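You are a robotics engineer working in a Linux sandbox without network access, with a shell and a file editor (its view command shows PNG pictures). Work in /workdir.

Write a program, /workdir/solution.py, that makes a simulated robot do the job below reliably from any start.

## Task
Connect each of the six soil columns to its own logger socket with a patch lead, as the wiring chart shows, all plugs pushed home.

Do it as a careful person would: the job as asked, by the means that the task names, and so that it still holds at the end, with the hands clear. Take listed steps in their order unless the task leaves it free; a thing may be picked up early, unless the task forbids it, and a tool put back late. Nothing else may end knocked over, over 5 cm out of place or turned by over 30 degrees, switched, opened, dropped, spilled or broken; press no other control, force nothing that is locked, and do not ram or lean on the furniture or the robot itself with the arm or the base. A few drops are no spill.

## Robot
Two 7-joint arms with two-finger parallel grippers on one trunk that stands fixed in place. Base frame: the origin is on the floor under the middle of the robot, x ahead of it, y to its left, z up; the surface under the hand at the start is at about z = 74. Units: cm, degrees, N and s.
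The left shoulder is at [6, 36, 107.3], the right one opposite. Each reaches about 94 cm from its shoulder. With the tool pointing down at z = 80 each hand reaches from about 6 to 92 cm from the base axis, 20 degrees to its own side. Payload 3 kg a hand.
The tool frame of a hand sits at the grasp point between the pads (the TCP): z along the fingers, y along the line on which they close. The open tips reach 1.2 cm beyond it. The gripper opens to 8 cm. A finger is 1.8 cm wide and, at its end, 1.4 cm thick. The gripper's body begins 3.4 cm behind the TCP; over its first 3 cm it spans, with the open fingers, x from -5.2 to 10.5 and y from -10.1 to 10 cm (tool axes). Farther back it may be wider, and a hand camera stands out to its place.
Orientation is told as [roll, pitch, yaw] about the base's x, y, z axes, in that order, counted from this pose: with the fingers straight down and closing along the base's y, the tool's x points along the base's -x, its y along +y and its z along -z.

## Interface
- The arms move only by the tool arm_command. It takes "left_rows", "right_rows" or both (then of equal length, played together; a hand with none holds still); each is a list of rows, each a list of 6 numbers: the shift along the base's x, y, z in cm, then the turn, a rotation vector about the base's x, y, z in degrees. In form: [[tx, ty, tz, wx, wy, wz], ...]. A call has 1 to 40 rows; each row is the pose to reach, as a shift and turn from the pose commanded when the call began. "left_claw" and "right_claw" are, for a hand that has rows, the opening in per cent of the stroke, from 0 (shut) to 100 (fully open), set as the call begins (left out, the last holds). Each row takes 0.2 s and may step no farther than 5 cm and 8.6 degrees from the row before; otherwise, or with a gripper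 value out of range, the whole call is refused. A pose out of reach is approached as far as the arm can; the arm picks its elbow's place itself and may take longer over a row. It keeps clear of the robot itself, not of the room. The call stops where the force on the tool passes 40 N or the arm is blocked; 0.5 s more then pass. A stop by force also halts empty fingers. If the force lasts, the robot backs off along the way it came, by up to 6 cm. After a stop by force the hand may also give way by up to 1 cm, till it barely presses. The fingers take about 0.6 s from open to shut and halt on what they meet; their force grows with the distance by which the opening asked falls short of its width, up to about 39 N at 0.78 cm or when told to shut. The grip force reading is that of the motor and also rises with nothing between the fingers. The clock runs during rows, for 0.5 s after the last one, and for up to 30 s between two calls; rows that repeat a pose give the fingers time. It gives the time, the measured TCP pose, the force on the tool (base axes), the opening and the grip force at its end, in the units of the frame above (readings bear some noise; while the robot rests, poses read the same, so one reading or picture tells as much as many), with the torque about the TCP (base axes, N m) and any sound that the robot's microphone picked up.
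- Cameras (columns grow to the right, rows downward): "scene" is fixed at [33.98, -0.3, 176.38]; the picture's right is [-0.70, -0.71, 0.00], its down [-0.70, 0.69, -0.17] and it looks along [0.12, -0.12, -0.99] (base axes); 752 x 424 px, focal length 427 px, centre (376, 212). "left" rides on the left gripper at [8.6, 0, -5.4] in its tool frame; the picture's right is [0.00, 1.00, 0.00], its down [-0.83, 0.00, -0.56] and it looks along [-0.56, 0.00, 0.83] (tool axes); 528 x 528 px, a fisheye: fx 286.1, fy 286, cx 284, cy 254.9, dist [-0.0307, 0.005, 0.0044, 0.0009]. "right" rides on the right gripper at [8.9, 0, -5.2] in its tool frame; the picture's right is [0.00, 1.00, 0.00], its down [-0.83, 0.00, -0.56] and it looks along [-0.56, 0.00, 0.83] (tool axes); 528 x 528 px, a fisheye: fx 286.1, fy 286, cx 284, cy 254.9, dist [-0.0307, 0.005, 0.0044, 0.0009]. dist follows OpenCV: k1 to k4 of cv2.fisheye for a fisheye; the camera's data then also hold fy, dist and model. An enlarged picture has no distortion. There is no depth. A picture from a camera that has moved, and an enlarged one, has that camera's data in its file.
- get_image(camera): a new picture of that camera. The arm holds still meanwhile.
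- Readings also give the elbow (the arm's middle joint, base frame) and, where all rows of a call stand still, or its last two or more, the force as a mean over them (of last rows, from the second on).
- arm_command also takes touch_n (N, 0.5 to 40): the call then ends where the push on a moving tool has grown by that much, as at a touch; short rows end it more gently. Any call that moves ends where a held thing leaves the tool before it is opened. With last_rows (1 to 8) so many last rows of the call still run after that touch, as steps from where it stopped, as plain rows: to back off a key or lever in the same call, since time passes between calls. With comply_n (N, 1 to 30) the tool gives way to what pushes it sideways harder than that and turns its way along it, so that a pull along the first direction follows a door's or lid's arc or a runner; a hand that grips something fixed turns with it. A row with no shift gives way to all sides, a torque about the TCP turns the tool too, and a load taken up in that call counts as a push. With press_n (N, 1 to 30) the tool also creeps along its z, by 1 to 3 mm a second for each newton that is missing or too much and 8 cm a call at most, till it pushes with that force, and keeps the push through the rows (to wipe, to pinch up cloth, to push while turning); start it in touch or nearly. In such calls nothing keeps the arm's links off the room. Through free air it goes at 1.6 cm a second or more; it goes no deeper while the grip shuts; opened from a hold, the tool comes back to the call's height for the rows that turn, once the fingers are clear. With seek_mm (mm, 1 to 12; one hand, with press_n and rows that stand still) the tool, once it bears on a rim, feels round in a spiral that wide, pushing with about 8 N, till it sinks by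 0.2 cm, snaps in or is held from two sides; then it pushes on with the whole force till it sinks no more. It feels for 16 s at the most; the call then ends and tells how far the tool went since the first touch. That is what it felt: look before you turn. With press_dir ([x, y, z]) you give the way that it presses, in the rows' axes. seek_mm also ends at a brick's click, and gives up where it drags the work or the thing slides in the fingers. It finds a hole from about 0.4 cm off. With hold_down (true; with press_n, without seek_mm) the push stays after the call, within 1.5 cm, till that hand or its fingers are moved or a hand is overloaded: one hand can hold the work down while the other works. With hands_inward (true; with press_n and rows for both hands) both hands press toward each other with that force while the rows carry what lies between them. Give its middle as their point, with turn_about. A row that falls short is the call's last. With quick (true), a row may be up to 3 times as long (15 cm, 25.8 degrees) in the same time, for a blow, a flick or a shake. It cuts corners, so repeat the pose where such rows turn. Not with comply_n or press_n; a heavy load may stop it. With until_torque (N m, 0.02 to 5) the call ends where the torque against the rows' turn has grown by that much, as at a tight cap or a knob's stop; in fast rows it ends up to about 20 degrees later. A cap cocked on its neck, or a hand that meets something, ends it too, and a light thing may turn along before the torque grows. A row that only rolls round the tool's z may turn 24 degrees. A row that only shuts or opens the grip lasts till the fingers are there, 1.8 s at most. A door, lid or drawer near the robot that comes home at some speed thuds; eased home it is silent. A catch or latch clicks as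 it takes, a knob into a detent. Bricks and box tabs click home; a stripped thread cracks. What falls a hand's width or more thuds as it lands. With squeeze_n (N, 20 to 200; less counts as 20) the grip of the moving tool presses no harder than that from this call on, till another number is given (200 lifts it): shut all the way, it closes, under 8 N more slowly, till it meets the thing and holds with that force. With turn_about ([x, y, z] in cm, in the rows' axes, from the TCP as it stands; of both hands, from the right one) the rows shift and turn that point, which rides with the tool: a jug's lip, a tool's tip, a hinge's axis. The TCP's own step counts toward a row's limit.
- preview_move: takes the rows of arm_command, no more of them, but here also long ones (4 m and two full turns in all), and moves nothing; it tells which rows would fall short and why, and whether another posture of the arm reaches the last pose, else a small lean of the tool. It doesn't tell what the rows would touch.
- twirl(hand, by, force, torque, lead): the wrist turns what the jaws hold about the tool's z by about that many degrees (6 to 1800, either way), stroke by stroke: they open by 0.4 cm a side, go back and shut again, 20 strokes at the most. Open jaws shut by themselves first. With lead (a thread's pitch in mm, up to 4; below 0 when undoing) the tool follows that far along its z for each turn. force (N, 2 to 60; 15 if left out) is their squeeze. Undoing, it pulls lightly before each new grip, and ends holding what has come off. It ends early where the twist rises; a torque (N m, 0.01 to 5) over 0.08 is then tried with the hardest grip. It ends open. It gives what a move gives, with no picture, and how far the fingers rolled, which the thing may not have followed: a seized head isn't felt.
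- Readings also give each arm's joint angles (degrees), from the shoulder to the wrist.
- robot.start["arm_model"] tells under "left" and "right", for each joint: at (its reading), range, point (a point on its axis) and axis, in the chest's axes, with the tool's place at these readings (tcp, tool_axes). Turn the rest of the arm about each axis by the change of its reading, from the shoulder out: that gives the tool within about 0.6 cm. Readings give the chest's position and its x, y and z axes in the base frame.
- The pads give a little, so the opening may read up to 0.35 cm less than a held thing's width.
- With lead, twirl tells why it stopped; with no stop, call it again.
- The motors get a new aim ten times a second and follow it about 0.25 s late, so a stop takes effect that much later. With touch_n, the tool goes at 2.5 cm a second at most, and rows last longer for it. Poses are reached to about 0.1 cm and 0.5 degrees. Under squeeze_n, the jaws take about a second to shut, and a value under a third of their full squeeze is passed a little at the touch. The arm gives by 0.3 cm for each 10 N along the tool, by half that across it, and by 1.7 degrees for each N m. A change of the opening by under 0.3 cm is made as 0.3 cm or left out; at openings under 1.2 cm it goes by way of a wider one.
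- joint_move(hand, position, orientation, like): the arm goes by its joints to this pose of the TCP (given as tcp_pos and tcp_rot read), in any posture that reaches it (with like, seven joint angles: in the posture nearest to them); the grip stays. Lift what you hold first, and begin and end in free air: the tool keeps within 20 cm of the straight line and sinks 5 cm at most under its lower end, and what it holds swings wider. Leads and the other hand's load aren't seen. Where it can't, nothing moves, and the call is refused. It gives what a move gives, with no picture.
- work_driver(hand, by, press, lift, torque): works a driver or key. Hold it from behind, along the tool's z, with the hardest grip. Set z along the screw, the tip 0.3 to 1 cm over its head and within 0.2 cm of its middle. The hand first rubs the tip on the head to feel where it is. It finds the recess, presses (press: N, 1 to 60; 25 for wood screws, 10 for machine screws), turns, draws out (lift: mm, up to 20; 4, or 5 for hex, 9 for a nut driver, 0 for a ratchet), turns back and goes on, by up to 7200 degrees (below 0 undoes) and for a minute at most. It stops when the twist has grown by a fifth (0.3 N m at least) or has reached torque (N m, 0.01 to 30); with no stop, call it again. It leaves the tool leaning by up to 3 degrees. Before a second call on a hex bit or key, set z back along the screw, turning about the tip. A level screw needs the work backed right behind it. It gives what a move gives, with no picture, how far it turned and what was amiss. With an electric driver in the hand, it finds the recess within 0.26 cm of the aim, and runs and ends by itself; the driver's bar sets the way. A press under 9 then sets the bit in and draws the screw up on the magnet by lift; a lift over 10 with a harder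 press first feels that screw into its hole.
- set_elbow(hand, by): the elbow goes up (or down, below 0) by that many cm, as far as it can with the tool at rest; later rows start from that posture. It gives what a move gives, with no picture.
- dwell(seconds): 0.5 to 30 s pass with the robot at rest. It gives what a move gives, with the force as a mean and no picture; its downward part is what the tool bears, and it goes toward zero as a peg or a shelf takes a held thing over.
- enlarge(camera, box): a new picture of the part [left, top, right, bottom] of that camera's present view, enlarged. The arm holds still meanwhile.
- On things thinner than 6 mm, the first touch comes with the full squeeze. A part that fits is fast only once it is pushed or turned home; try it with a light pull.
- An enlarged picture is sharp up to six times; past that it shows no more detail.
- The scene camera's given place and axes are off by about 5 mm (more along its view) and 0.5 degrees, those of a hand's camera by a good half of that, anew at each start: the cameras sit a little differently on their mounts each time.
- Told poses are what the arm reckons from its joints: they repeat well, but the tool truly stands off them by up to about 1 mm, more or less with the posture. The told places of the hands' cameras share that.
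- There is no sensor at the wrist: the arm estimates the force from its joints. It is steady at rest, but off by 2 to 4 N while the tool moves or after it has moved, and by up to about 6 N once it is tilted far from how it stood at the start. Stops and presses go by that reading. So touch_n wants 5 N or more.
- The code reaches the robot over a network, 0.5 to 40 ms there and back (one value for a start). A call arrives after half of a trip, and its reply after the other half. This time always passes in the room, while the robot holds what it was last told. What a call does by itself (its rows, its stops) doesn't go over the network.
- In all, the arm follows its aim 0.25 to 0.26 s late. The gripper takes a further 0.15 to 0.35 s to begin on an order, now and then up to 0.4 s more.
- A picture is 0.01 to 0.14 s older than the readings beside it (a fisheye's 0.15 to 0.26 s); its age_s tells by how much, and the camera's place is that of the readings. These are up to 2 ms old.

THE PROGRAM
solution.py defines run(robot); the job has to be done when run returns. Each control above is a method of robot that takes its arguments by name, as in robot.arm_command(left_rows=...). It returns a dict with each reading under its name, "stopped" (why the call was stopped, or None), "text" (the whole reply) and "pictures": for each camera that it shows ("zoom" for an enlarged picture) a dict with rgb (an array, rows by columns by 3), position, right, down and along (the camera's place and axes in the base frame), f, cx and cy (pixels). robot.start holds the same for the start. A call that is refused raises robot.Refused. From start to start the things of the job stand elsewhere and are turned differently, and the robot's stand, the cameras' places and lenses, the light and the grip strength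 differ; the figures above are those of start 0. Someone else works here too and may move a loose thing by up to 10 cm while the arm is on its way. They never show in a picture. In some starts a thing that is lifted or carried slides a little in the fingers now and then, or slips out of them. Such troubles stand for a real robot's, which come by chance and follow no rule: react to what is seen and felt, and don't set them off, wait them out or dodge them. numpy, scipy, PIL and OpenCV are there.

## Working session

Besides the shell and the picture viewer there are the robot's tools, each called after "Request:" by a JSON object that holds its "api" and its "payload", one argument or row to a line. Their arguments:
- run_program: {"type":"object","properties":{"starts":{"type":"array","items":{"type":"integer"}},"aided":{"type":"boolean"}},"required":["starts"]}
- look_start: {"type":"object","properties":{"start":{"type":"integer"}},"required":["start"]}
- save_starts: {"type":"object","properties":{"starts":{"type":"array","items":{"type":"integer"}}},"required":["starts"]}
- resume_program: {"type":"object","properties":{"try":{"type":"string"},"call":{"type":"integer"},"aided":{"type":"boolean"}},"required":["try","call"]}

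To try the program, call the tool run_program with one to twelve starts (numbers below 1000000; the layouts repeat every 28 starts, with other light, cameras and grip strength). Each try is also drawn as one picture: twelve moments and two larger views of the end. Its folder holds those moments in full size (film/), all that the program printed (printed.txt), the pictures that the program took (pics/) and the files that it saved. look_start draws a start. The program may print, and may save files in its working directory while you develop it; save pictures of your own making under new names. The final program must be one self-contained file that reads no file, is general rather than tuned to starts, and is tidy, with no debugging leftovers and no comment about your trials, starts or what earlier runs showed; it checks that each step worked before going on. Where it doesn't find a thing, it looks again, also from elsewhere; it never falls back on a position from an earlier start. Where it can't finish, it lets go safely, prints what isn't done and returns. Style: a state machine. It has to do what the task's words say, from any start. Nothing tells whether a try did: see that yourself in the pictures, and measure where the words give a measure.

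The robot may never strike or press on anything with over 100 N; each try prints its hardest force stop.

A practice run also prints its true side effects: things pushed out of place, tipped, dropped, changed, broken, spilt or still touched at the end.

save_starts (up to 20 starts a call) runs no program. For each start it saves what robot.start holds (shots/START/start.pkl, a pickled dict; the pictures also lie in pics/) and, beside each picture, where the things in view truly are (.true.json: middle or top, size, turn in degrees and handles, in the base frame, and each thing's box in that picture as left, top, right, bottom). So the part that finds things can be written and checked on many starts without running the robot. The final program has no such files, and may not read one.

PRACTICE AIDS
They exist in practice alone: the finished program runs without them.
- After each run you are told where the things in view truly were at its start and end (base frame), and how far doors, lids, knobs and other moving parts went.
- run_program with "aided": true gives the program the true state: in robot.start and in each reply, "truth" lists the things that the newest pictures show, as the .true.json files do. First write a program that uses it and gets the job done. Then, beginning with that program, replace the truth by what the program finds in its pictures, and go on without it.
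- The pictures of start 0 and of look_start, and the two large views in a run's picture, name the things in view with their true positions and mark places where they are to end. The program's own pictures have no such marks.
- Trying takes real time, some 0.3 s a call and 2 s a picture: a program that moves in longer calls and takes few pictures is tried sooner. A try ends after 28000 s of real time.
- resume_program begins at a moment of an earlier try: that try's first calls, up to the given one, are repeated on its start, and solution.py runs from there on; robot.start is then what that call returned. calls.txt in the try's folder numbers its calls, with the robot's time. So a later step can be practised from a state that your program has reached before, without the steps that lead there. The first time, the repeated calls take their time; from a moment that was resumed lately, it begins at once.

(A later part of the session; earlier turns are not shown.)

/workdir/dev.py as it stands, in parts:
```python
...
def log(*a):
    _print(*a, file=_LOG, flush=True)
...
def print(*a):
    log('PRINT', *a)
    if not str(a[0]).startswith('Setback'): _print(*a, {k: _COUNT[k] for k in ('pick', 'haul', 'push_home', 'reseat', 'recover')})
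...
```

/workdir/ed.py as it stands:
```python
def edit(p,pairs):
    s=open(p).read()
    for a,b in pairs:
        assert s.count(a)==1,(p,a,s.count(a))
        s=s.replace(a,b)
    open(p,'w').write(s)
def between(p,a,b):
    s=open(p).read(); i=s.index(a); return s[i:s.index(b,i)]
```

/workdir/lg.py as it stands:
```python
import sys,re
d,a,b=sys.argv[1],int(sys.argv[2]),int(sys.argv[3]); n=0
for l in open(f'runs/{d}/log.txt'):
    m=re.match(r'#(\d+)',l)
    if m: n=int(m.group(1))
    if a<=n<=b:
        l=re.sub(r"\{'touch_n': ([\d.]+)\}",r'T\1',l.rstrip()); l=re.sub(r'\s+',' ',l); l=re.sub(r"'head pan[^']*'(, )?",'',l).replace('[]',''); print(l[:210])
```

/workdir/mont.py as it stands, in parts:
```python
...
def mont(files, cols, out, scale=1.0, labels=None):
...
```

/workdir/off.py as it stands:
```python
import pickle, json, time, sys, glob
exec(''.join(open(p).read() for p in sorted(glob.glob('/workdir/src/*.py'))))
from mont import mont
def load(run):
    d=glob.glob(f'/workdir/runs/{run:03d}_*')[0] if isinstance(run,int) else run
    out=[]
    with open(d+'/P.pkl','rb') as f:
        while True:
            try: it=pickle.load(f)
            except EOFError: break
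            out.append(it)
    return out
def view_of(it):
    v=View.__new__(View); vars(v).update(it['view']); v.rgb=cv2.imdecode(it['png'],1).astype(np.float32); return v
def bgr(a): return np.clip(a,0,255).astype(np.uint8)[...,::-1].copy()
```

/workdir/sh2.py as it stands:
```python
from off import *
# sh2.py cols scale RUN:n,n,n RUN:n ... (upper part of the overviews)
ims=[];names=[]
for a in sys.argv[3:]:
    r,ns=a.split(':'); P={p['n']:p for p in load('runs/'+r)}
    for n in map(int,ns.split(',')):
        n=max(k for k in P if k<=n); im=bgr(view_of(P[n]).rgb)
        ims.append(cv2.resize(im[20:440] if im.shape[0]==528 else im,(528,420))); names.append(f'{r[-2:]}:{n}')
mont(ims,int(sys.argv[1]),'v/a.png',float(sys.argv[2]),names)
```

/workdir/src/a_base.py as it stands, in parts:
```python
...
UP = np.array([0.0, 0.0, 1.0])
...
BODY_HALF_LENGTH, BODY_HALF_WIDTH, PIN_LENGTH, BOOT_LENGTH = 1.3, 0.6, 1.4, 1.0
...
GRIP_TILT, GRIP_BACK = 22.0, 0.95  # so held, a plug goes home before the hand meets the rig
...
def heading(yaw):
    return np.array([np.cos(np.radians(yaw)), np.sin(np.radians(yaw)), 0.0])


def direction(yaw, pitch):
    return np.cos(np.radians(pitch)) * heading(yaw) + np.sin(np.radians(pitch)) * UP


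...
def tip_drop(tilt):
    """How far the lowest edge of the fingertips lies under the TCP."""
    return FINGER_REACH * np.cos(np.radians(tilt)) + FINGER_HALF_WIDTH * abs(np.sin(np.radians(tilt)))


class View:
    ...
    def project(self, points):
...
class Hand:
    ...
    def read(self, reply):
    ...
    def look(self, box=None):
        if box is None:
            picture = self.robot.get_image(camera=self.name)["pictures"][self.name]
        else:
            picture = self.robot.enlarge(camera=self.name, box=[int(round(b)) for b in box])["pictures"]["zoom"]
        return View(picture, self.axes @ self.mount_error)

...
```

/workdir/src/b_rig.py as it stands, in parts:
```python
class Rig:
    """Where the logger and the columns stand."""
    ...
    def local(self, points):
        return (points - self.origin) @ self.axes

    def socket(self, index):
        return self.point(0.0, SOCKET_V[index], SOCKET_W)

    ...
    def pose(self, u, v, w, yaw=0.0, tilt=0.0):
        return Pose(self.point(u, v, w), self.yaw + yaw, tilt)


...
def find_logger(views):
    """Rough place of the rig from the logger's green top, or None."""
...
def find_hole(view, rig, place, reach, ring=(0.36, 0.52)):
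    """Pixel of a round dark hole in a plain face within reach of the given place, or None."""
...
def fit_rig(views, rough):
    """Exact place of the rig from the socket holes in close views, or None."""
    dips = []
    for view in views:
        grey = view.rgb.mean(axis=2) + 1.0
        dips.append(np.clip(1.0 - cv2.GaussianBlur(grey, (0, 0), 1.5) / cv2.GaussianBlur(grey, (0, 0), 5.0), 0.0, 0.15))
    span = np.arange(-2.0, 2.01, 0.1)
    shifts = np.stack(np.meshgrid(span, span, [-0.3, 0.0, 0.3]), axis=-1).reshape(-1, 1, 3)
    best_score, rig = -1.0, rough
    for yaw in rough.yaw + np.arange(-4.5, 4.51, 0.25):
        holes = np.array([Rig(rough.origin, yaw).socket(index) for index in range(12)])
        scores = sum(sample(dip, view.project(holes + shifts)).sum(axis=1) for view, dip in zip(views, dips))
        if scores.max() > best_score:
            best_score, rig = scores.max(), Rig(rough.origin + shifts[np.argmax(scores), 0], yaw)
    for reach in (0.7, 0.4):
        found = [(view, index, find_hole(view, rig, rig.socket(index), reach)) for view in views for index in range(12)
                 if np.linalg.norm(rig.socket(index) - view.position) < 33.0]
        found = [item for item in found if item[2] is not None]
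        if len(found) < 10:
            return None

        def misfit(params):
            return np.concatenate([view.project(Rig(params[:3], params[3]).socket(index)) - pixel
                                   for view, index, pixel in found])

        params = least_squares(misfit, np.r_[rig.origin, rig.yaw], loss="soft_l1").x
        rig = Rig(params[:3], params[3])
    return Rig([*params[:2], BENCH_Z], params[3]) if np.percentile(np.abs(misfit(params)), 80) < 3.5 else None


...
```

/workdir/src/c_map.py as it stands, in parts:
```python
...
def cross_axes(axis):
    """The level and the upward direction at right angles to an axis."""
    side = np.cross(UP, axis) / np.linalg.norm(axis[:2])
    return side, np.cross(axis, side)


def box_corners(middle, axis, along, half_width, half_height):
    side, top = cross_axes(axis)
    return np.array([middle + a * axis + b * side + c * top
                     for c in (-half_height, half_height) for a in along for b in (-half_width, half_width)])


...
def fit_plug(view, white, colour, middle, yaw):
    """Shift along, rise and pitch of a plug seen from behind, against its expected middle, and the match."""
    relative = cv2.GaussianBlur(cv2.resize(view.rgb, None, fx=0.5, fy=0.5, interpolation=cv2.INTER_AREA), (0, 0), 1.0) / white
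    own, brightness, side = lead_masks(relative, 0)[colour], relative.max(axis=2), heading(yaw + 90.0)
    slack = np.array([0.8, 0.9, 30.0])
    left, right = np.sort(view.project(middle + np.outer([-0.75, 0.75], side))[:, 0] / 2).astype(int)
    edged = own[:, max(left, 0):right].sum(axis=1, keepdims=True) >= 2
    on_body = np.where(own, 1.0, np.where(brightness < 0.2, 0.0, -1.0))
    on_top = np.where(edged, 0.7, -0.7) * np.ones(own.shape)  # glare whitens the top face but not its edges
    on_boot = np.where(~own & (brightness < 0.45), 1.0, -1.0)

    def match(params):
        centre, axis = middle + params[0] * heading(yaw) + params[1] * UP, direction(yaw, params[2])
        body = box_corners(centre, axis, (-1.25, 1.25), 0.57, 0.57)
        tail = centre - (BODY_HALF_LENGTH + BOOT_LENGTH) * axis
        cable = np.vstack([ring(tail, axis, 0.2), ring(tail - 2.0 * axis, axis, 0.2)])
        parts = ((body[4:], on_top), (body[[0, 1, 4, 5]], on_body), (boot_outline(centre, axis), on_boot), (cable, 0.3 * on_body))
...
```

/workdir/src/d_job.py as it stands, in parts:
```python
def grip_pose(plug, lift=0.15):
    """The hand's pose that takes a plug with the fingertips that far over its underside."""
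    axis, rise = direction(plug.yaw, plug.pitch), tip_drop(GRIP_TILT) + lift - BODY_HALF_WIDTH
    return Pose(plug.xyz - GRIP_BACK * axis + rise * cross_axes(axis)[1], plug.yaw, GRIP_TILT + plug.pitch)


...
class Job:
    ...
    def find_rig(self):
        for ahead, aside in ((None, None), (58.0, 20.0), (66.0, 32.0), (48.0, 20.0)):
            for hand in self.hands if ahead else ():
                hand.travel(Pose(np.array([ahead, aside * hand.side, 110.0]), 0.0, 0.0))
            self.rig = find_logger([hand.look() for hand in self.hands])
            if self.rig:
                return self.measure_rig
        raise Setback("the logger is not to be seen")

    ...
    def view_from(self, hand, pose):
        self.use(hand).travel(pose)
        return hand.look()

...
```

View /workdir/v/a.png

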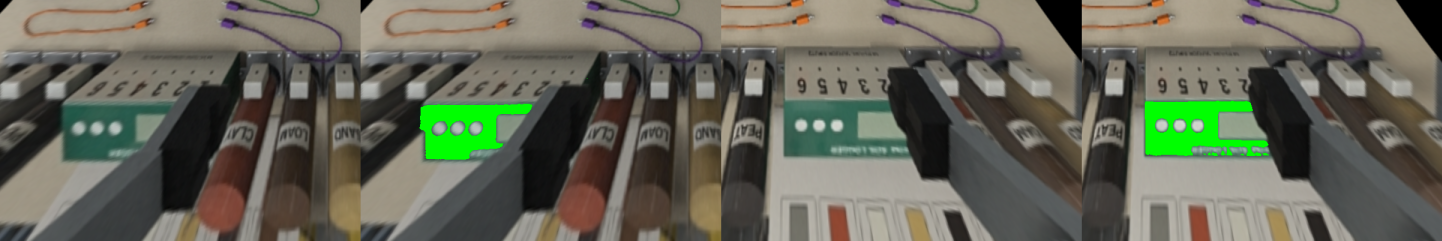

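```bash
cd /workdir && python3 - <<'E'
from ed import *
edit('src/d_job.py',[('''            self.rig = find_logger([hand.look() for hand in self.hands])
            if self.rig:
                return self.measure_rig
''','''            glimpse = find_logger([hand.look() for hand in self.hands])
            if glimpse:
                self.rig = find_logger([self.view_from(hand, glimpse.pose(-5.0, 10.0 * hand.side, 31.0, tilt=15.0))
                                        for hand in self.hands[::-1]]) or glimpse
                return self.measure_rig
''')])
edit('src/b_rig.py',[('''    span = np.arange(-2.0, 2.01, 0.1)
    shifts = np.stack(np.meshgrid(span, span, [-0.3, 0.0, 0.3]), axis=-1).reshape(-1, 1, 3)
''','''    spans = np.arange(-2.0, 2.01, 0.1), np.arange(-4.5, 4.51, 0.1), [-0.3, 0.0, 0.3]
    shifts = np.stack(np.meshgrid(*spans), axis=-1).reshape(-1, 1, 3) @ rough.axes.T
'''),('''        if len(found) < 10:
''','''        if len({index for _, index, _ in found}) < 9:
''')])
E
cat > t31.py <<'E'
from off import *
for d in sorted(glob.glob('runs/01[67]_*'))[int(sys.argv[1])::2]:
    P=load(d); rig=Rig(*P[-1]['note']['rig'])
    r=find_logger([view_of(p) for p in P if 'read_chart' in p['tag']][:2]); V=[view_of(p) for p in P if 'measure_rig' in p['tag']][:4]
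    t=time.time(); f=fit_rig(V,Rig(r.origin+[0,3,0],r.yaw))
    n=f and len({i for v in V for i in range(12) if np.linalg.norm(f.socket(i)-v.position)<33 and find_hole(v,f,f.socket(i),0.4) is not None})
    print(d[-2:],np.round(rig.local(r.origin),1),r.yaw,f and np.round(rig.local(f.origin),2),n,round(time.time()-t,1))
E
(python3 t31.py 0 > o1 & python3 t31.py 1 > o2; wait; cat o1 o2)
```

```text
42 [0.7 0.1 0. ] 0.0 [0. 0. 0.] 10 1.7
44 [ 0.5 -0.   0. ] 0.0 [-0.  0.  0.] 10 1.1
46 [0.7 0.3 0. ] 0.0 [-0. -0.  0.] 10 1.2
48 [0.5 0.2 0. ] 0.0 [-0.  0.  0.] 10 1.2
50 [0.7 0.1 0. ] 0.0 [0. 0. 0.] 10 1.2
52 [0.5 0.  0. ] 0.0 [ 0. -0.  0.] 10 1.1
54 [0.7 0.  0. ] 0.0 [0. 0. 0.] 11 1.1
56 [0.8 0.1 0. ] 0.0 [0. 0. 0.] 10 1.1
58 [0.5 0.1 0. ] 0.0 [-0. -0.  0.] 10 1.2
60 [ 0.6 -0.1  0. ] 0.0 [0. 0. 0.] 10 1.2
62 [0.6 0.1 0. ] 0.0 [0. 0. 0.] 10 1.1
64 [ 0.6 -0.   0. ] 0.0 [0. 0. 0.] 10 1.1
43 [0.5 0.4 0. ] 0.0 [0. 0. 0.] 10 1.7
45 [0.5 0.2 0. ] 0.0 [0. 0. 0.] 10 1.1
47 [ 0.6 -0.   0. ] 0.0 [-0. -0.  0.] 10 1.1
49 [0.7 0.1 0. ] 0.0 [-0. -0.  0.] 10 1.2
51 [0.5 0.3 0. ] 0.0 [-0.  0.  0.] 10 1.2
53 [0.5 0.1 0. ] 0.0 [-0.  0.  0.] 10 1.1
55 [0.5 0.3 0. ] 0.0 [0. 0. 0.] 10 1.1
57 [0.7 0.  0. ] 0.0 [-0. -0.  0.] 10 1.1
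59 [0.5 0.2 0. ] 0.0 [0. 0. 0.] 10 1.1
61 [0.8 3.8 0. ] 0.0 [0.01 3.69 0.  ] 11 1.1
63 [0.9 0.1 0. ] 0.0 [ 0. -0.  0.] 10 1.1
65 [0.5 0.2 0. ] 0.0 [-0. -0.  0.] 10 1.1
```

```bash
cd /workdir && for r in 55 56 60 64; do echo "## $r"; grep -B200 'turned in the' runs/017_start$r/log.txt | awk '/== pick/{p=$0} /loose_plugs/{l=$0} /fit_plug/{f=f $0} /== insert/{f=""} /SETBACK.*turned/{print l; print f}' | cut -c1-200; done; python3 lg.py 017_start55 172 180;  python3 lg.py 017_start55 372 375; python3 lg.py 017_start64 307 310
```

```text
## 55
## 56
   loose_plugs (([43.62, -11.35, 74.6], 134.00, 0.87, 0.00), ([46.14, -10.35, 74.91], 155.00, 0.84, -14.00))
   fit_plug ([0.01, -0.19, 14.35], 0.48)
   loose_plugs (([57.71, -49.35, 74.6], 24.00, 0.91, 0.00))
   fit_plug ([-1.85, -0.22, 58.08], 0.70)
   loose_plugs (([49.7, -19.23, 74.6], 80.00, 0.81, 0.00))
   fit_plug ([-1.0, -0.38, 58.63], 0.63)
## 60
   loose_plugs (([47.45, 5.24, 74.6], -89.00, 0.92, 0.00))
   fit_plug ([-1.72, -0.24, 52.88], 0.70)
   loose_plugs (([46.54, 10.24, 74.6], -85.00, 0.86, 0.00))
   fit_plug ([-1.71, -0.21, 56.83], 0.70)
   loose_plugs (([45.31, -2.11, 74.6], -88.00, 0.81, 0.00))
   fit_plug ([-1.03, -0.29, 62.35], 0.66)
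## 64
   loose_plugs (([62.3, 18.66, 74.91], -97.00, 0.74, -14.00), ([58.17, 18.65, 74.6], -102.00, 0.74, 0.00))
   fit_plug ([0.0, 0.03, 13.36], 0.62)
#172 t454 l grasp<pick n4 -> [44.82 -7.61 78.57] y-78.9 t21.8 F [-0.6 0.5 -0.6] gap 2.3
#173 t457 l grasp<pick n8 T7.0 -> [44.79 -7.69 75.63] y-79.0 t22.1 F [ 0.3 -0.6 -2. ] gap 2.3
#174 t459 l set_gap<grasp<pick n6 gap>0.0 -> [44.86 -7.63 75.66] y-79.1 t22.1 F [ 0.8 1. -1.6] gap 1.18
#175 t461 l draw_out<pick n3 T10.0 -> [44.04 -4.15 76.31] y-78.9 t22.1 F [-0.2 0.1 -1.5] gap 1.12
#176 t464 l hover<pick n3 T10.0 -> [44.06 -4.1 79.94] y-78.9 t22.1 F [-0.1 -0.2 -0.6] gap 1.12
#177 pic l snagged_finger<pick
 snagged_finger 0
== carry red socket 7 plug ([-22.1, 8.66, 0.6], -81.00, 0.82)
#178 t471 l carry n16 T10.0 -> [51.45 3.5 85.04] y-31.6 t22.5 F [ 2.2 -6. -2.3] gap 1.18 stopped in row 10 (left hand): the force on the tool changed by as muc
!! SETBACK the left hand did not get to [59.5 9.4 83.5]
PRINT Setback: the left hand did not get to [59.5 9.4 83.5]
== recover red socket 7 plug ([-22.1, 8.66, 0.6], -81.00, 0.82)
#179 t475 l slacken<recover n4 T10.0 -> [53.77 -2.84 85.04] y-31.4 t22.4 F [-0.9 2.4 -0.2] gap 1.18
#180 t476 l come_down<let_go<recover n3 T10.0 -> [53.77 -2.84 85.04] y-31.4 t22.4 F [-0.8 2. -0.7] gap 1.18
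#372 t1007 r hover<pick n4 T10.0 -> [ 44.23 -24.92 79.87] y68.9 t22.0 F [-0.8 -1.7 -2.6] gap 1.15
#373 pic r snagged_finger<pick
 snagged_finger 0
== carry yellow socket 10 plug ([-22.1, -7.17, 0.6], 69.00, 0.73)
#374 t1014 r carry n15 T10.0 -> [ 49.36 -32.56 85.01] y39.2 t22.6 F [ 0.4 2.3 -1.9] gap 1.18 stopped in row 7 (right hand): the force on the tool changed by as muc
!! SETBACK the right hand did not get to [ 59.5 -43.6 83.5]
PRINT Setback: the right hand did not get to [ 59.5 -43.6 83.5]
== recover yellow socket 10 plug ([-22.1, -7.17, 0.6], 69.00, 0.73)
#375 t1017 r slacken<recover n4 T10.0 -> [ 49.85 -28.76 85.02] y39.9 t22.0 F [-1.1 -2. -0.8] gap 1.12
#307 t800 r hover<pick n4 T10.0 -> [54.79 -6.18 79.94] y81.9 t22.0 F [ 1. 0.4 -0.8] gap 1.1
#308 pic r snagged_finger<pick
 snagged_finger 0
== carry yellow socket 10 plug ([-22.2, -8.3, 0.6], 84.00, 0.75)
#309 t808 r carry n16 T10.0 -> [ 60.96 -15.12 84.92] y36.9 t22.7 F [ 3. 7. -1.3] gap 1.1 stopped in row 9 (right hand): the force on the tool changed by as muc
!! SETBACK the right hand did not get to [ 69.5 -23.5 83.5]
PRINT Setback: the right hand did not get to [ 69.5 -23.5 83.5]
== recover yellow socket 10 plug ([-22.2, -8.3, 0.6], 84.00, 0.75)
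#310 t812 r slacken<recover n4 T10.0 -> [63.52 -8.98 85. ] y37.1 t22.3 F [-1.6 0.7 0.7] gap 1.1
```

```bash
cd /workdir && sed -i 's/in found}) < 9:/in found}) < 8:/' src/b_rig.py && python3 sh2.py 4 0.75 017_start55:169,188,366,382 017_start64:301,317 017_start60:245,262,350,369,406,425 017_start56:237,256,281,316
```

```text
(no output)
```

View /workdir/v/a.png

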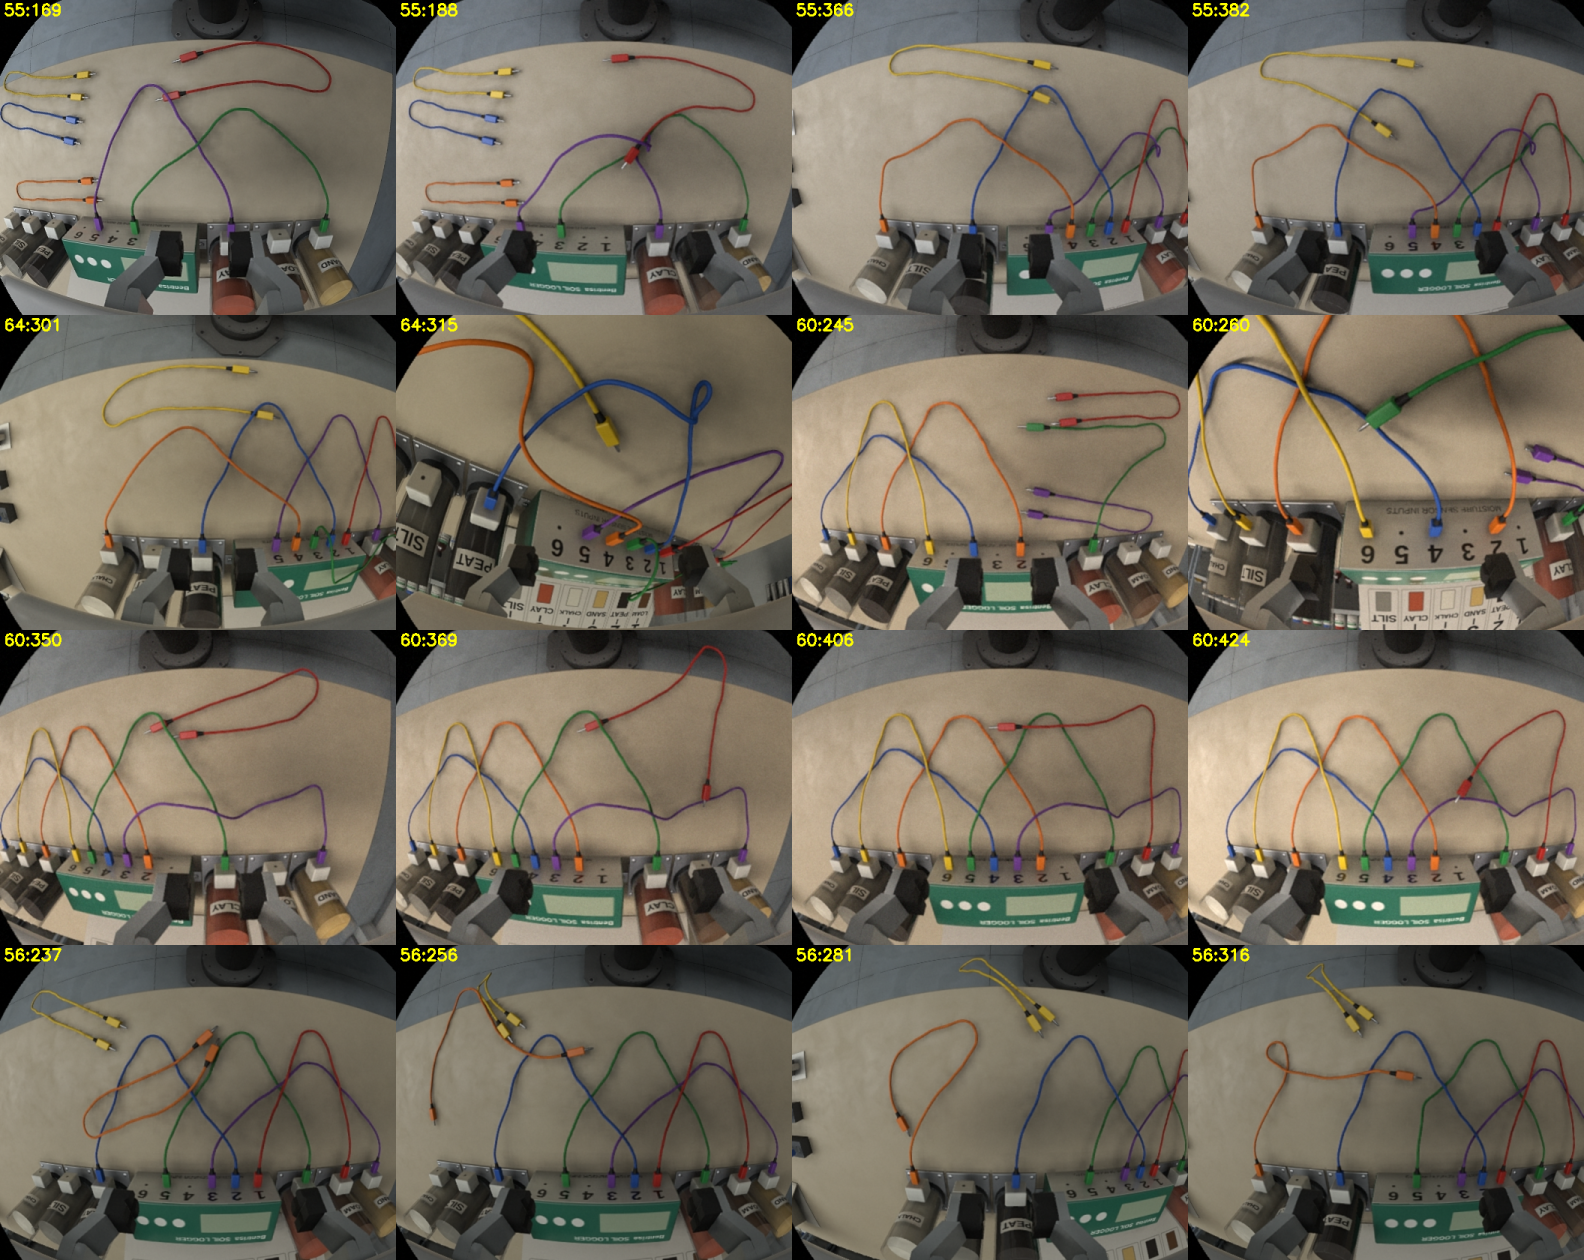

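```bash
cd /workdir && python3 sh2.py 5 0.6 017_start60:247,252,255,413,416 017_start56:283,288,291,323,326 017_start64:90,96,99 017_start56:239,249; python3 lg.py 017_start60 247 256; python3 lg.py 017_start56 318 327
```

```text
#247 pic l close_map<pick
 loose_plugs (([47.45, 5.24, 74.6], -89.00, 0.92, 0.00))
#248 t654 l grasp<pick n4 -> [47.53 6.14 78.58] y-89.1 t21.8 F [ 0.5 0.1 -0.8] gap 2.32
#249 t656 l grasp<pick n9 T7.0 -> [47.4 6.22 75.58] y-89.1 t21.8 F [ 0.5 -0.2 -0.1] gap 2.32
#250 t658 l set_gap<grasp<pick n6 gap>0.0 -> [47.38 6.18 75.61] y-89.2 t22.2 F [ 0.1 -1. -0.1] gap 1.12
#251 t661 l hover<pick n4 T10.0 -> [47.34 6.2 79.89] y-89.2 t22.2 F [ 1.2 -0.5 -1.4] gap 1.12
#252 pic l snagged_finger<pick
 snagged_finger 0
== carry green socket 4 plug ([-19.8, 7.5, 0.6], -90.00, 0.85)
#253 t672 l carry n17 T10.0 -> [59.72 -7.53 83.51] y0.1 t21.9 F [ 1.3 -1. -0.2] gap 1.12
== insert green socket 4 plug ([-19.8, 7.5, 0.6], -90.00, 0.85)
#254 t675 l insert n5 T10.0 -> [61.2 -7.53 79.51] y0.0 t21.9 F [ 1. 0.2 -0.3] gap 1.12
#255 pic l insert
 fit_plug ([-1.72, -0.24, 52.88], 0.70)
!! SETBACK the green plug has turned in the fingers
PRINT Setback: the green plug has turned in the fingers
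== recover green socket 4 plug ([-19.8, 7.5, 0.6], -90.00, 0.85)
#256 t679 l come_down<let_go<recover n4 T10.0 -> [54.21 -7.52 79.57] y0.0 t22.0 F [2. 0.1 0.1] gap 1.12
#318 pic r close_map<pick
 loose_plugs (([49.7, -19.23, 74.6], 80.00, 0.81, 0.00))
#319 t832 r grasp<pick n4 -> [ 49.49 -20.21 78.65] y79.9 t21.8 F [-0.4 1.8 0.6] gap 2.24
#320 t834 r grasp<pick n9 T7.0 -> [ 49.6 -20.17 75.58] y80.0 t22.1 F [-0.6 2.2 0.8] gap 2.24
#321 t836 r set_gap<grasp<pick n6 gap>0.0 -> [ 49.59 -20.17 75.58] y80.0 t22.2 F [-0.7 2.2 1.1] gap 1.12
#322 t839 r hover<pick n4 T10.0 -> [ 49.59 -20.14 79.88] y79.8 t22.1 F [-1.8 1.4 -0.1] gap 1.12
#323 pic r snagged_finger<pick
 snagged_finger 0
== carry orange socket 3 plug ([-17.0, -7.7, 0.6], 82.00, 0.79)
#324 t847 r carry n16 T10.0 -> [ 59.54 -13.91 83.49] y0.3 t22.0 F [-0.4 1.5 0.6] gap 1.12
== insert orange socket 3 plug ([-17.0, -7.7, 0.6], 82.00, 0.79)
#325 t850 r insert n5 T10.0 -> [ 60.98 -14. 79.63] y0.5 t22.1 F [0.8 1.8 0.7] gap 1.12
#326 pic r insert
 fit_plug ([-1.0, -0.38, 58.63], 0.63)
!! SETBACK the orange plug has turned in the fingers
PRINT Setback: the orange plug has turned in the fingers
== recover orange socket 3 plug ([-17.0, -7.7, 0.6], 82.00, 0.79)
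#327 t854 r come_down<let_go<recover n4 T10.0 -> [ 54.08 -14. 79.62] y0.2 t21.8 F [-0.7 0.6 0.3] gap 1.12
```

View /workdir/v/a.png

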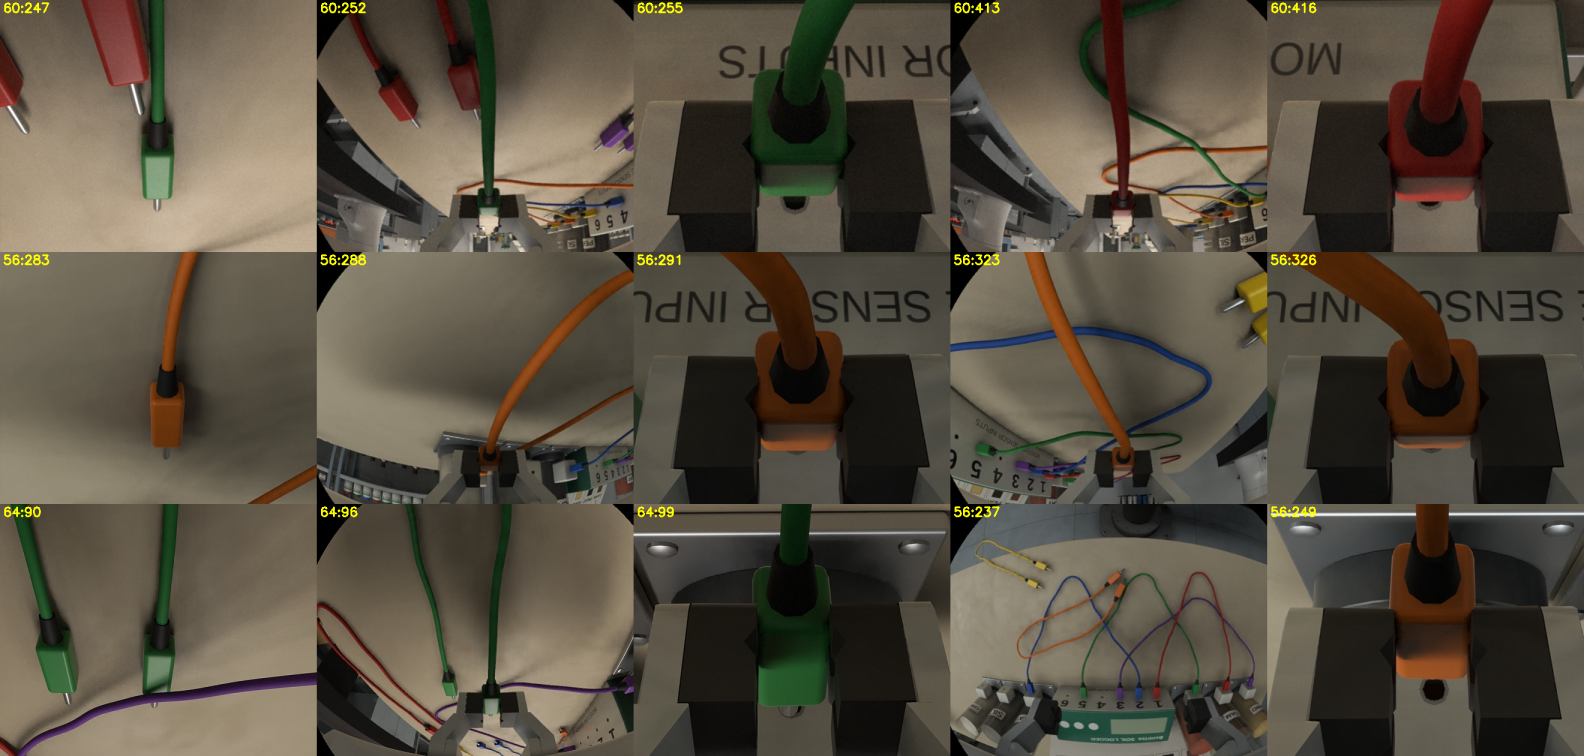

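```bash
cd /workdir && python3 - <<'E'
from ed import *
edit('src/c_map.py',[('''    left, right = np.sort(view.project(middle + np.outer([-0.75, 0.75], side))[:, 0] / 2).astype(int)
    edged = own[:, max(left, 0):right].sum(axis=1, keepdims=True) >= 2
''','''    columns = np.sort(view.project(middle + np.outer([-0.8, -0.25, 0.25, 0.8], side))[:, 0] / 2).astype(int).clip(0)
    edged = np.all([own[:, first:last].any(axis=1, keepdims=True) for first, last in (columns[:2], columns[2:])], axis=0)
''')])
edit('src/d_job.py',[('''cross_axes(axis)[1], plug.yaw, GRIP_TILT + plug.pitch)''','''cross_axes(axis)[1], plug.yaw, GRIP_TILT + min(plug.pitch + 9.0, 0.0))''')])
E
cat > t32.py <<'E'
from off import *
import re
out=[]
for d in sorted(glob.glob('runs/01[67]_*'))[int(sys.argv[1])::2]:
    L=open(d+'/log.txt').read().split('\n'); last=-9
    for p in load(d):
        if not p['tag'].startswith('insert'): continue
        first=p['n']-last>2; last=p['n']
        if not first or abs(p['tilt']-22)>1.2: continue
        rig=Rig(*p['note']['rig']); off=GRIP_BACK*rig.inward-(tip_drop(GRIP_TILT)+0.25-BODY_HALF_WIDTH)*UP
        i=next(k for k,l in enumerate(L) if l.startswith(f"#{p['n']} ")); old=[float(x) for x in re.findall(r'-?\d+\.\d+',L[i+1])]
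        r,m=fit_plug(view_of(p),p['note']['white'][p['hand']],p['note']['colour'],p['xyz']+off,p['yaw'])
        out.append((int(d[-2:]),p['n'],*old,*r,m))
np.save(f'fit{sys.argv[1]}.npy',out)
E
cat > t33.py <<'E'
import numpy as np
np.set_printoptions(suppress=True,precision=2,linewidth=150)
a=np.vstack([np.load('fit0.npy'),np.load('fit1.npy')]); print(len(a))
print(np.percentile(a[:,6:],[0,5,50,95,100],axis=0))
d=np.abs(a[:,2:5]-a[:,6:9]); print(a[(d[:,2]>3)|(d[:,1]>0.12)|(np.abs(a[:,8])>9)])
E
time (python3 t32.py 0 & python3 t32.py 1; wait); python3 t33.py
```

```text
282
[[ -0.65  -0.65 -14.05   0.3 ]
 [ -0.22  -0.35  -7.51   0.39]
 [  0.06   0.05   0.77   0.57]
 [  0.25   0.19   7.84   0.65]
 [  0.44   0.4   34.29   0.75]]
[[ 44.   233.    -0.09   0.12   1.56   0.6   -0.06  -0.18  -8.59   0.64]
 [ 46.    73.    -0.09  -0.05  -6.94   0.63   0.05  -0.17  -9.71   0.69]
 [ 46.   113.    -0.04  -0.35   1.52   0.59   0.06  -0.65  -7.81   0.64]
 [ 46.   135.    -0.06   0.12   1.77   0.57  -0.07  -0.12  -6.59   0.65]
 [ 46.   237.    -0.16  -0.19  -9.22   0.69  -0.24  -0.2  -10.36   0.72]
 [ 48.   178.    -0.02  -0.24   6.29   0.58  -0.15  -0.58  -7.53   0.54]
 [ 48.   203.    -2.04  -0.2   55.89   0.67   0.08  -0.03  -8.04   0.57]
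 [ 48.   265.    -0.04  -0.26  15.55   0.5   -0.04  -0.26  15.55   0.5 ]
 [ 48.   326.    -0.02   0.14   2.22   0.51   0.09  -0.16  -6.95   0.57]
 [ 50.   238.    -0.1    0.14   0.92   0.57  -0.26  -0.09  -7.88   0.58]
 [ 52.    73.    -0.03   0.1    0.8    0.6   -0.    -0.13  -6.8    0.64]
 [ 52.   126.     0.03   0.08   1.19   0.45   0.13  -0.22  -7.68   0.5 ]
 [ 52.   169.    -0.24   0.15   1.07   0.56  -0.13  -0.17  -7.33   0.64]
 [ 56.   249.     0.01  -0.19  14.35   0.48   0.11  -0.38   7.7    0.48]
 [ 56.   291.    -1.85  -0.22  58.08   0.7    0.18   0.13   1.08   0.38]
 [ 56.   326.    -1.    -0.38  58.63   0.63  -0.15  -0.38  34.29   0.34]
 [ 56.   344.     0.03  -0.08   7.25   0.44   0.16  -0.27   1.32   0.5 ]
 [ 58.   188.     0.05   0.26  -1.3    0.58   0.18   0.12  -3.6    0.61]
 [ 60.   207.    -0.    -0.5   10.43   0.64  -0.01  -0.51  10.07   0.64]
 [ 60.   255.    -1.72  -0.24  52.88   0.7    0.15  -0.18  -7.52   0.46]
 [ 60.   361.    -1.71  -0.21  56.83   0.7   -0.02  -0.43  12.37   0.33]
 [ 60.   416.    -1.03  -0.29  62.35   0.66   0.12   0.17  -1.22   0.46]
 [ 64.    99.     0.     0.03  13.36   0.62   0.07   0.    13.04   0.63]
 [ 64.   328.     0.14   0.2    6.03   0.56   0.14   0.11   0.19   0.6 ]
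 [ 43.   253.     0.13   0.08   1.39   0.63   0.11  -0.11  -5.45   0.64]
 [ 45.   147.    -0.32  -0.14  -8.26   0.64   0.    -0.37 -11.96   0.74]
 [ 45.   384.    -0.64  -0.12 -14.05   0.68  -0.64  -0.12 -14.05   0.68]
 [ 49.    93.     0.08  -0.31  -0.98   0.57  -0.04  -0.58 -11.88   0.58]
 [ 51.   156.    -0.67   1.07  45.82   0.57   0.06  -0.16   0.82   0.63]
 [ 51.   215.     0.17   0.25  12.3    0.68   0.17   0.25  12.3    0.68]
 [ 51.   372.     0.32  -0.16  11.81   0.64   0.32  -0.16  11.81   0.64]
 [ 53.   258.    -0.19   0.15   1.23   0.6   -0.39  -0.08  -8.65   0.62]
 [ 53.   307.     0.05  -0.33  17.63   0.46   0.06  -0.36  17.48   0.33]
 [ 59.   263.    -0.04  -0.21   1.22   0.59  -0.13  -0.5  -10.44   0.61]]
real	0m28.656s
user	0m52.607s
sys	0m1.081s
```

```bash
cd /workdir && python3 sh2.py 4 0.75 017_start56:360,364,372,376,409,413,435,449; python3 lg.py 017_start56 360 367 | cut -c1-170
```

```text
#360 pic r overview<survey
 loose_plugs (([42.08, -27.58, 74.6], 35.00, 0.81, 0.00), ([40.48, -25.79, 74.6], 49.00, 0.79, 0.00))
 is_covered True
 is_covered True
== haul yellow socket 10 plug ([-11.8, -2.9, 0.6], 67.00, 0.70)
 is_hemmed_in False
 choose_cable_grip (right, ([38.23, -30.28, 75.18], 35.10, 0.00), 1.40, ([38.23, -30.28, 74.6], 35.10, 4.70), 35.10)
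 choose_laying (([49.81, -20.13, 82.7], 75.21, 0.00), ([48.61, -24.67, 76.58], 75.21, 0.00))
#361 t926 r locate_cable<haul n12 gap>1.4 -> [ 35.73 -26.63 83.19] y35.3 t-0.4 F [-2.3 1.2 1.1] gap 1.4
#362 pic r close_map<locate_cable<haul
#363 t928 r locate_cable<haul n10 gap>1.4 -> [ 38.2 -30.3 83.22] y35.2 t0.3 F [-1.3 2.1 0.3] gap 1.4
#364 pic r close_map<locate_cable<haul
 locate_cable [38.02, -29.95, 74.65]
#365 t930 r grasp<haul n4 -> [ 38.06 -29.94 78.18] y34.7 t-0.3 F [-0.9 1.5 0.9] gap 1.4
#366 t932 r grasp<haul n8 T7.0 -> [ 38.03 -29.92 75.58] y35.3 t0.2 F [-0.7 0.9 6.1] gap 1.4 stopped in row 7 (right hand): the force on the tool changed by as muc
!! SETBACK the fingers met something on the way down
PRINT Setback: the fingers met something on the way down
== recover yellow socket 10 plug ([-11.8, -2.9, 0.6], 67.00, 0.70)
#367 t933 r hover<let_go<recover n3 T10.0 -> [ 38. -29.92 76.54] y35.2 t0.2 F [-0.6 1.6 0.1] gap 1.4
```

View /workdir/v/a.png

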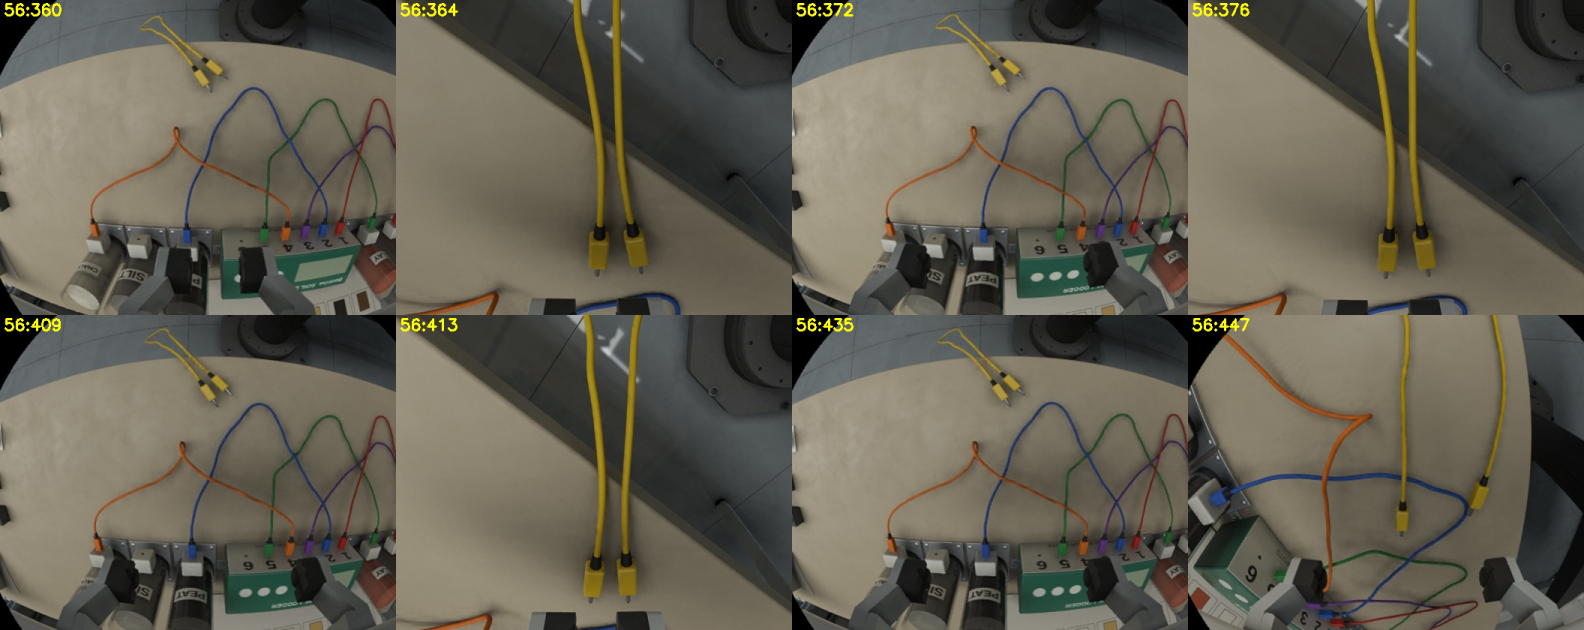

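```bash
cd /workdir && python3 - <<'E'
from ed import *
p='src/c_map.py'
edit(p,[(between(p,'    edged = np.all(','    on_body ='),'''    left, centre, right = (own[:, first:last].sum(axis=1, keepdims=True) for first, last in zip(columns, columns[1:]))
    width = left + centre + right
    edged = (left > 0) & (right > 0) | (width >= 2) & (width < 0.7 * (columns[2] - columns[1]))
'''),('np.where(edged, 0.7, -0.7) * np.ones(own.shape)','np.where(edged & (own | (brightness > 0.25)), 0.7, -0.7)')])
E
cat > t34.py <<'E'
from off import *
a=np.vstack([np.load('fit0.npy'),np.load('fit1.npy')]); ims=[];names=[]; cache={}
d=np.abs(a[:,2:5]-a[:,6:9]); sel=a[(d[:,2]>3)|(d[:,1]>0.12)|(np.abs(a[:,8])>9)]
for r in sel[:int(sys.argv[1])]:
    k=int(r[0]); 
    if k not in cache: cache[k]={p['n']:p for p in load(glob.glob(f'runs/01[67]_start{k}')[0])}
    p=cache[k][int(r[1])]; v=view_of(p); rig=Rig(*p['note']['rig']); off=GRIP_BACK*rig.inward-(tip_drop(GRIP_TILT)+0.25-BODY_HALF_WIDTH)*UP
    im=bgr(v.rgb*1.6)
    for q,col in ((r[2:5],(255,0,0)),(r[6:9],(255,255,255))):
        b=box_corners(p['xyz']+off+q[0]*heading(p['yaw'])+q[1]*UP,direction(p['yaw'],q[2]),(-1.25,1.25),.57,.57)
        for f in (b[4:],b[[0,1,4,5]]): cv2.polylines(im,[cv2.convexHull(np.round(v.project(f)).astype(np.int32))],True,col,2)
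    h=im.shape[0]; ims.append(cv2.resize(im[h//8:-h//8,h//4:-h//4],(190,285),interpolation=cv2.INTER_AREA)); names.append(f'{k}:{r[1]:.0f} {r[4]:.0f}>{r[8]:.0f}')
mont(ims,8,'v/a.png',1.0,names)
E
(python3 t32.py 0 & python3 t32.py 1; wait); python3 t33.py | head -6; python3 t34.py 24
```

```text
282
[[ -0.64  -0.67 -14.05   0.26]
 [ -0.18  -0.31  -4.58   0.41]
 [  0.07   0.06   0.98   0.57]
 [  0.31   0.2    6.87   0.65]
 [  0.7    0.44  14.28   0.73]]
```

View /workdir/v/a.png

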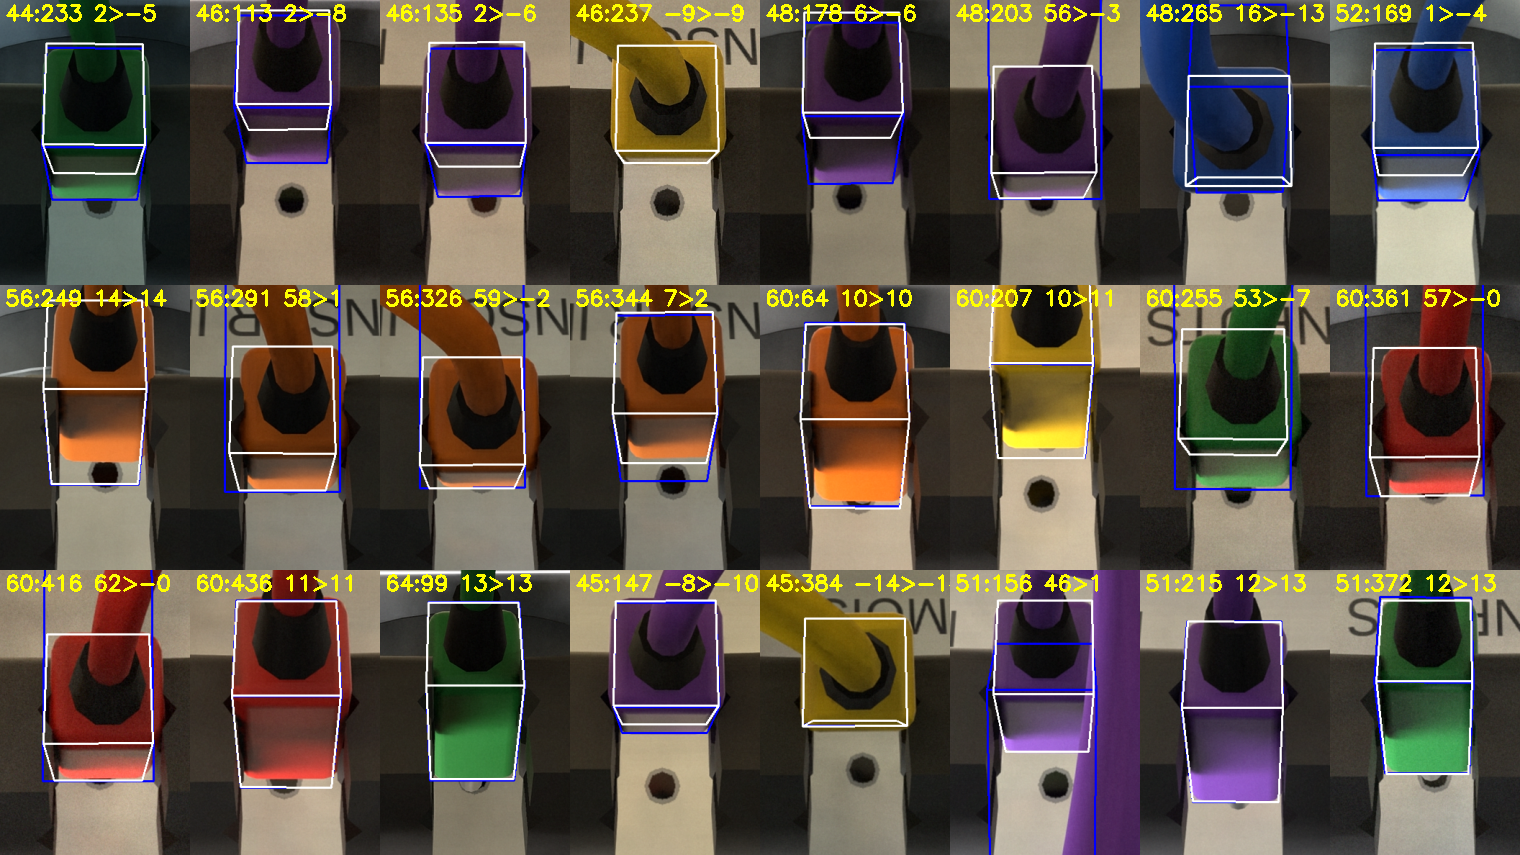

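```bash
cd /workdir && python3 - <<'E'
from ed import *
p='src/c_map.py'
edit(p,[(between(p,'    columns = np.sort(view.project(middle','    on_body ='),'''    left, right = np.sort(view.project(middle + np.outer([-0.6, 0.6], side))[:, 0] / 2).astype(int)
    edged = own[:, max(left, 0):right].sum(axis=1, keepdims=True) >= 2
    edged[:max(int(view.project(middle - BODY_HALF_LENGTH * heading(yaw) - 0.1 * UP)[1] / 2), 0)] = False
'''),('np.where(edged & (own | (brightness > 0.25)), 0.7, -0.7)','np.where(edged, 0.7, -0.7) * np.ones(own.shape)')])
E
(python3 t32.py 0 & python3 t32.py 1; wait); python3 t33.py | head -6; python3 t34.py 24
```

```text
282
[[ -0.67  -0.58 -14.05   0.36]
 [ -0.24  -0.29  -1.93   0.46]
 [  0.04   0.08   1.11   0.6 ]
 [  0.23   0.2    8.42   0.66]
 [  0.45   1.07  45.82   0.74]]
```

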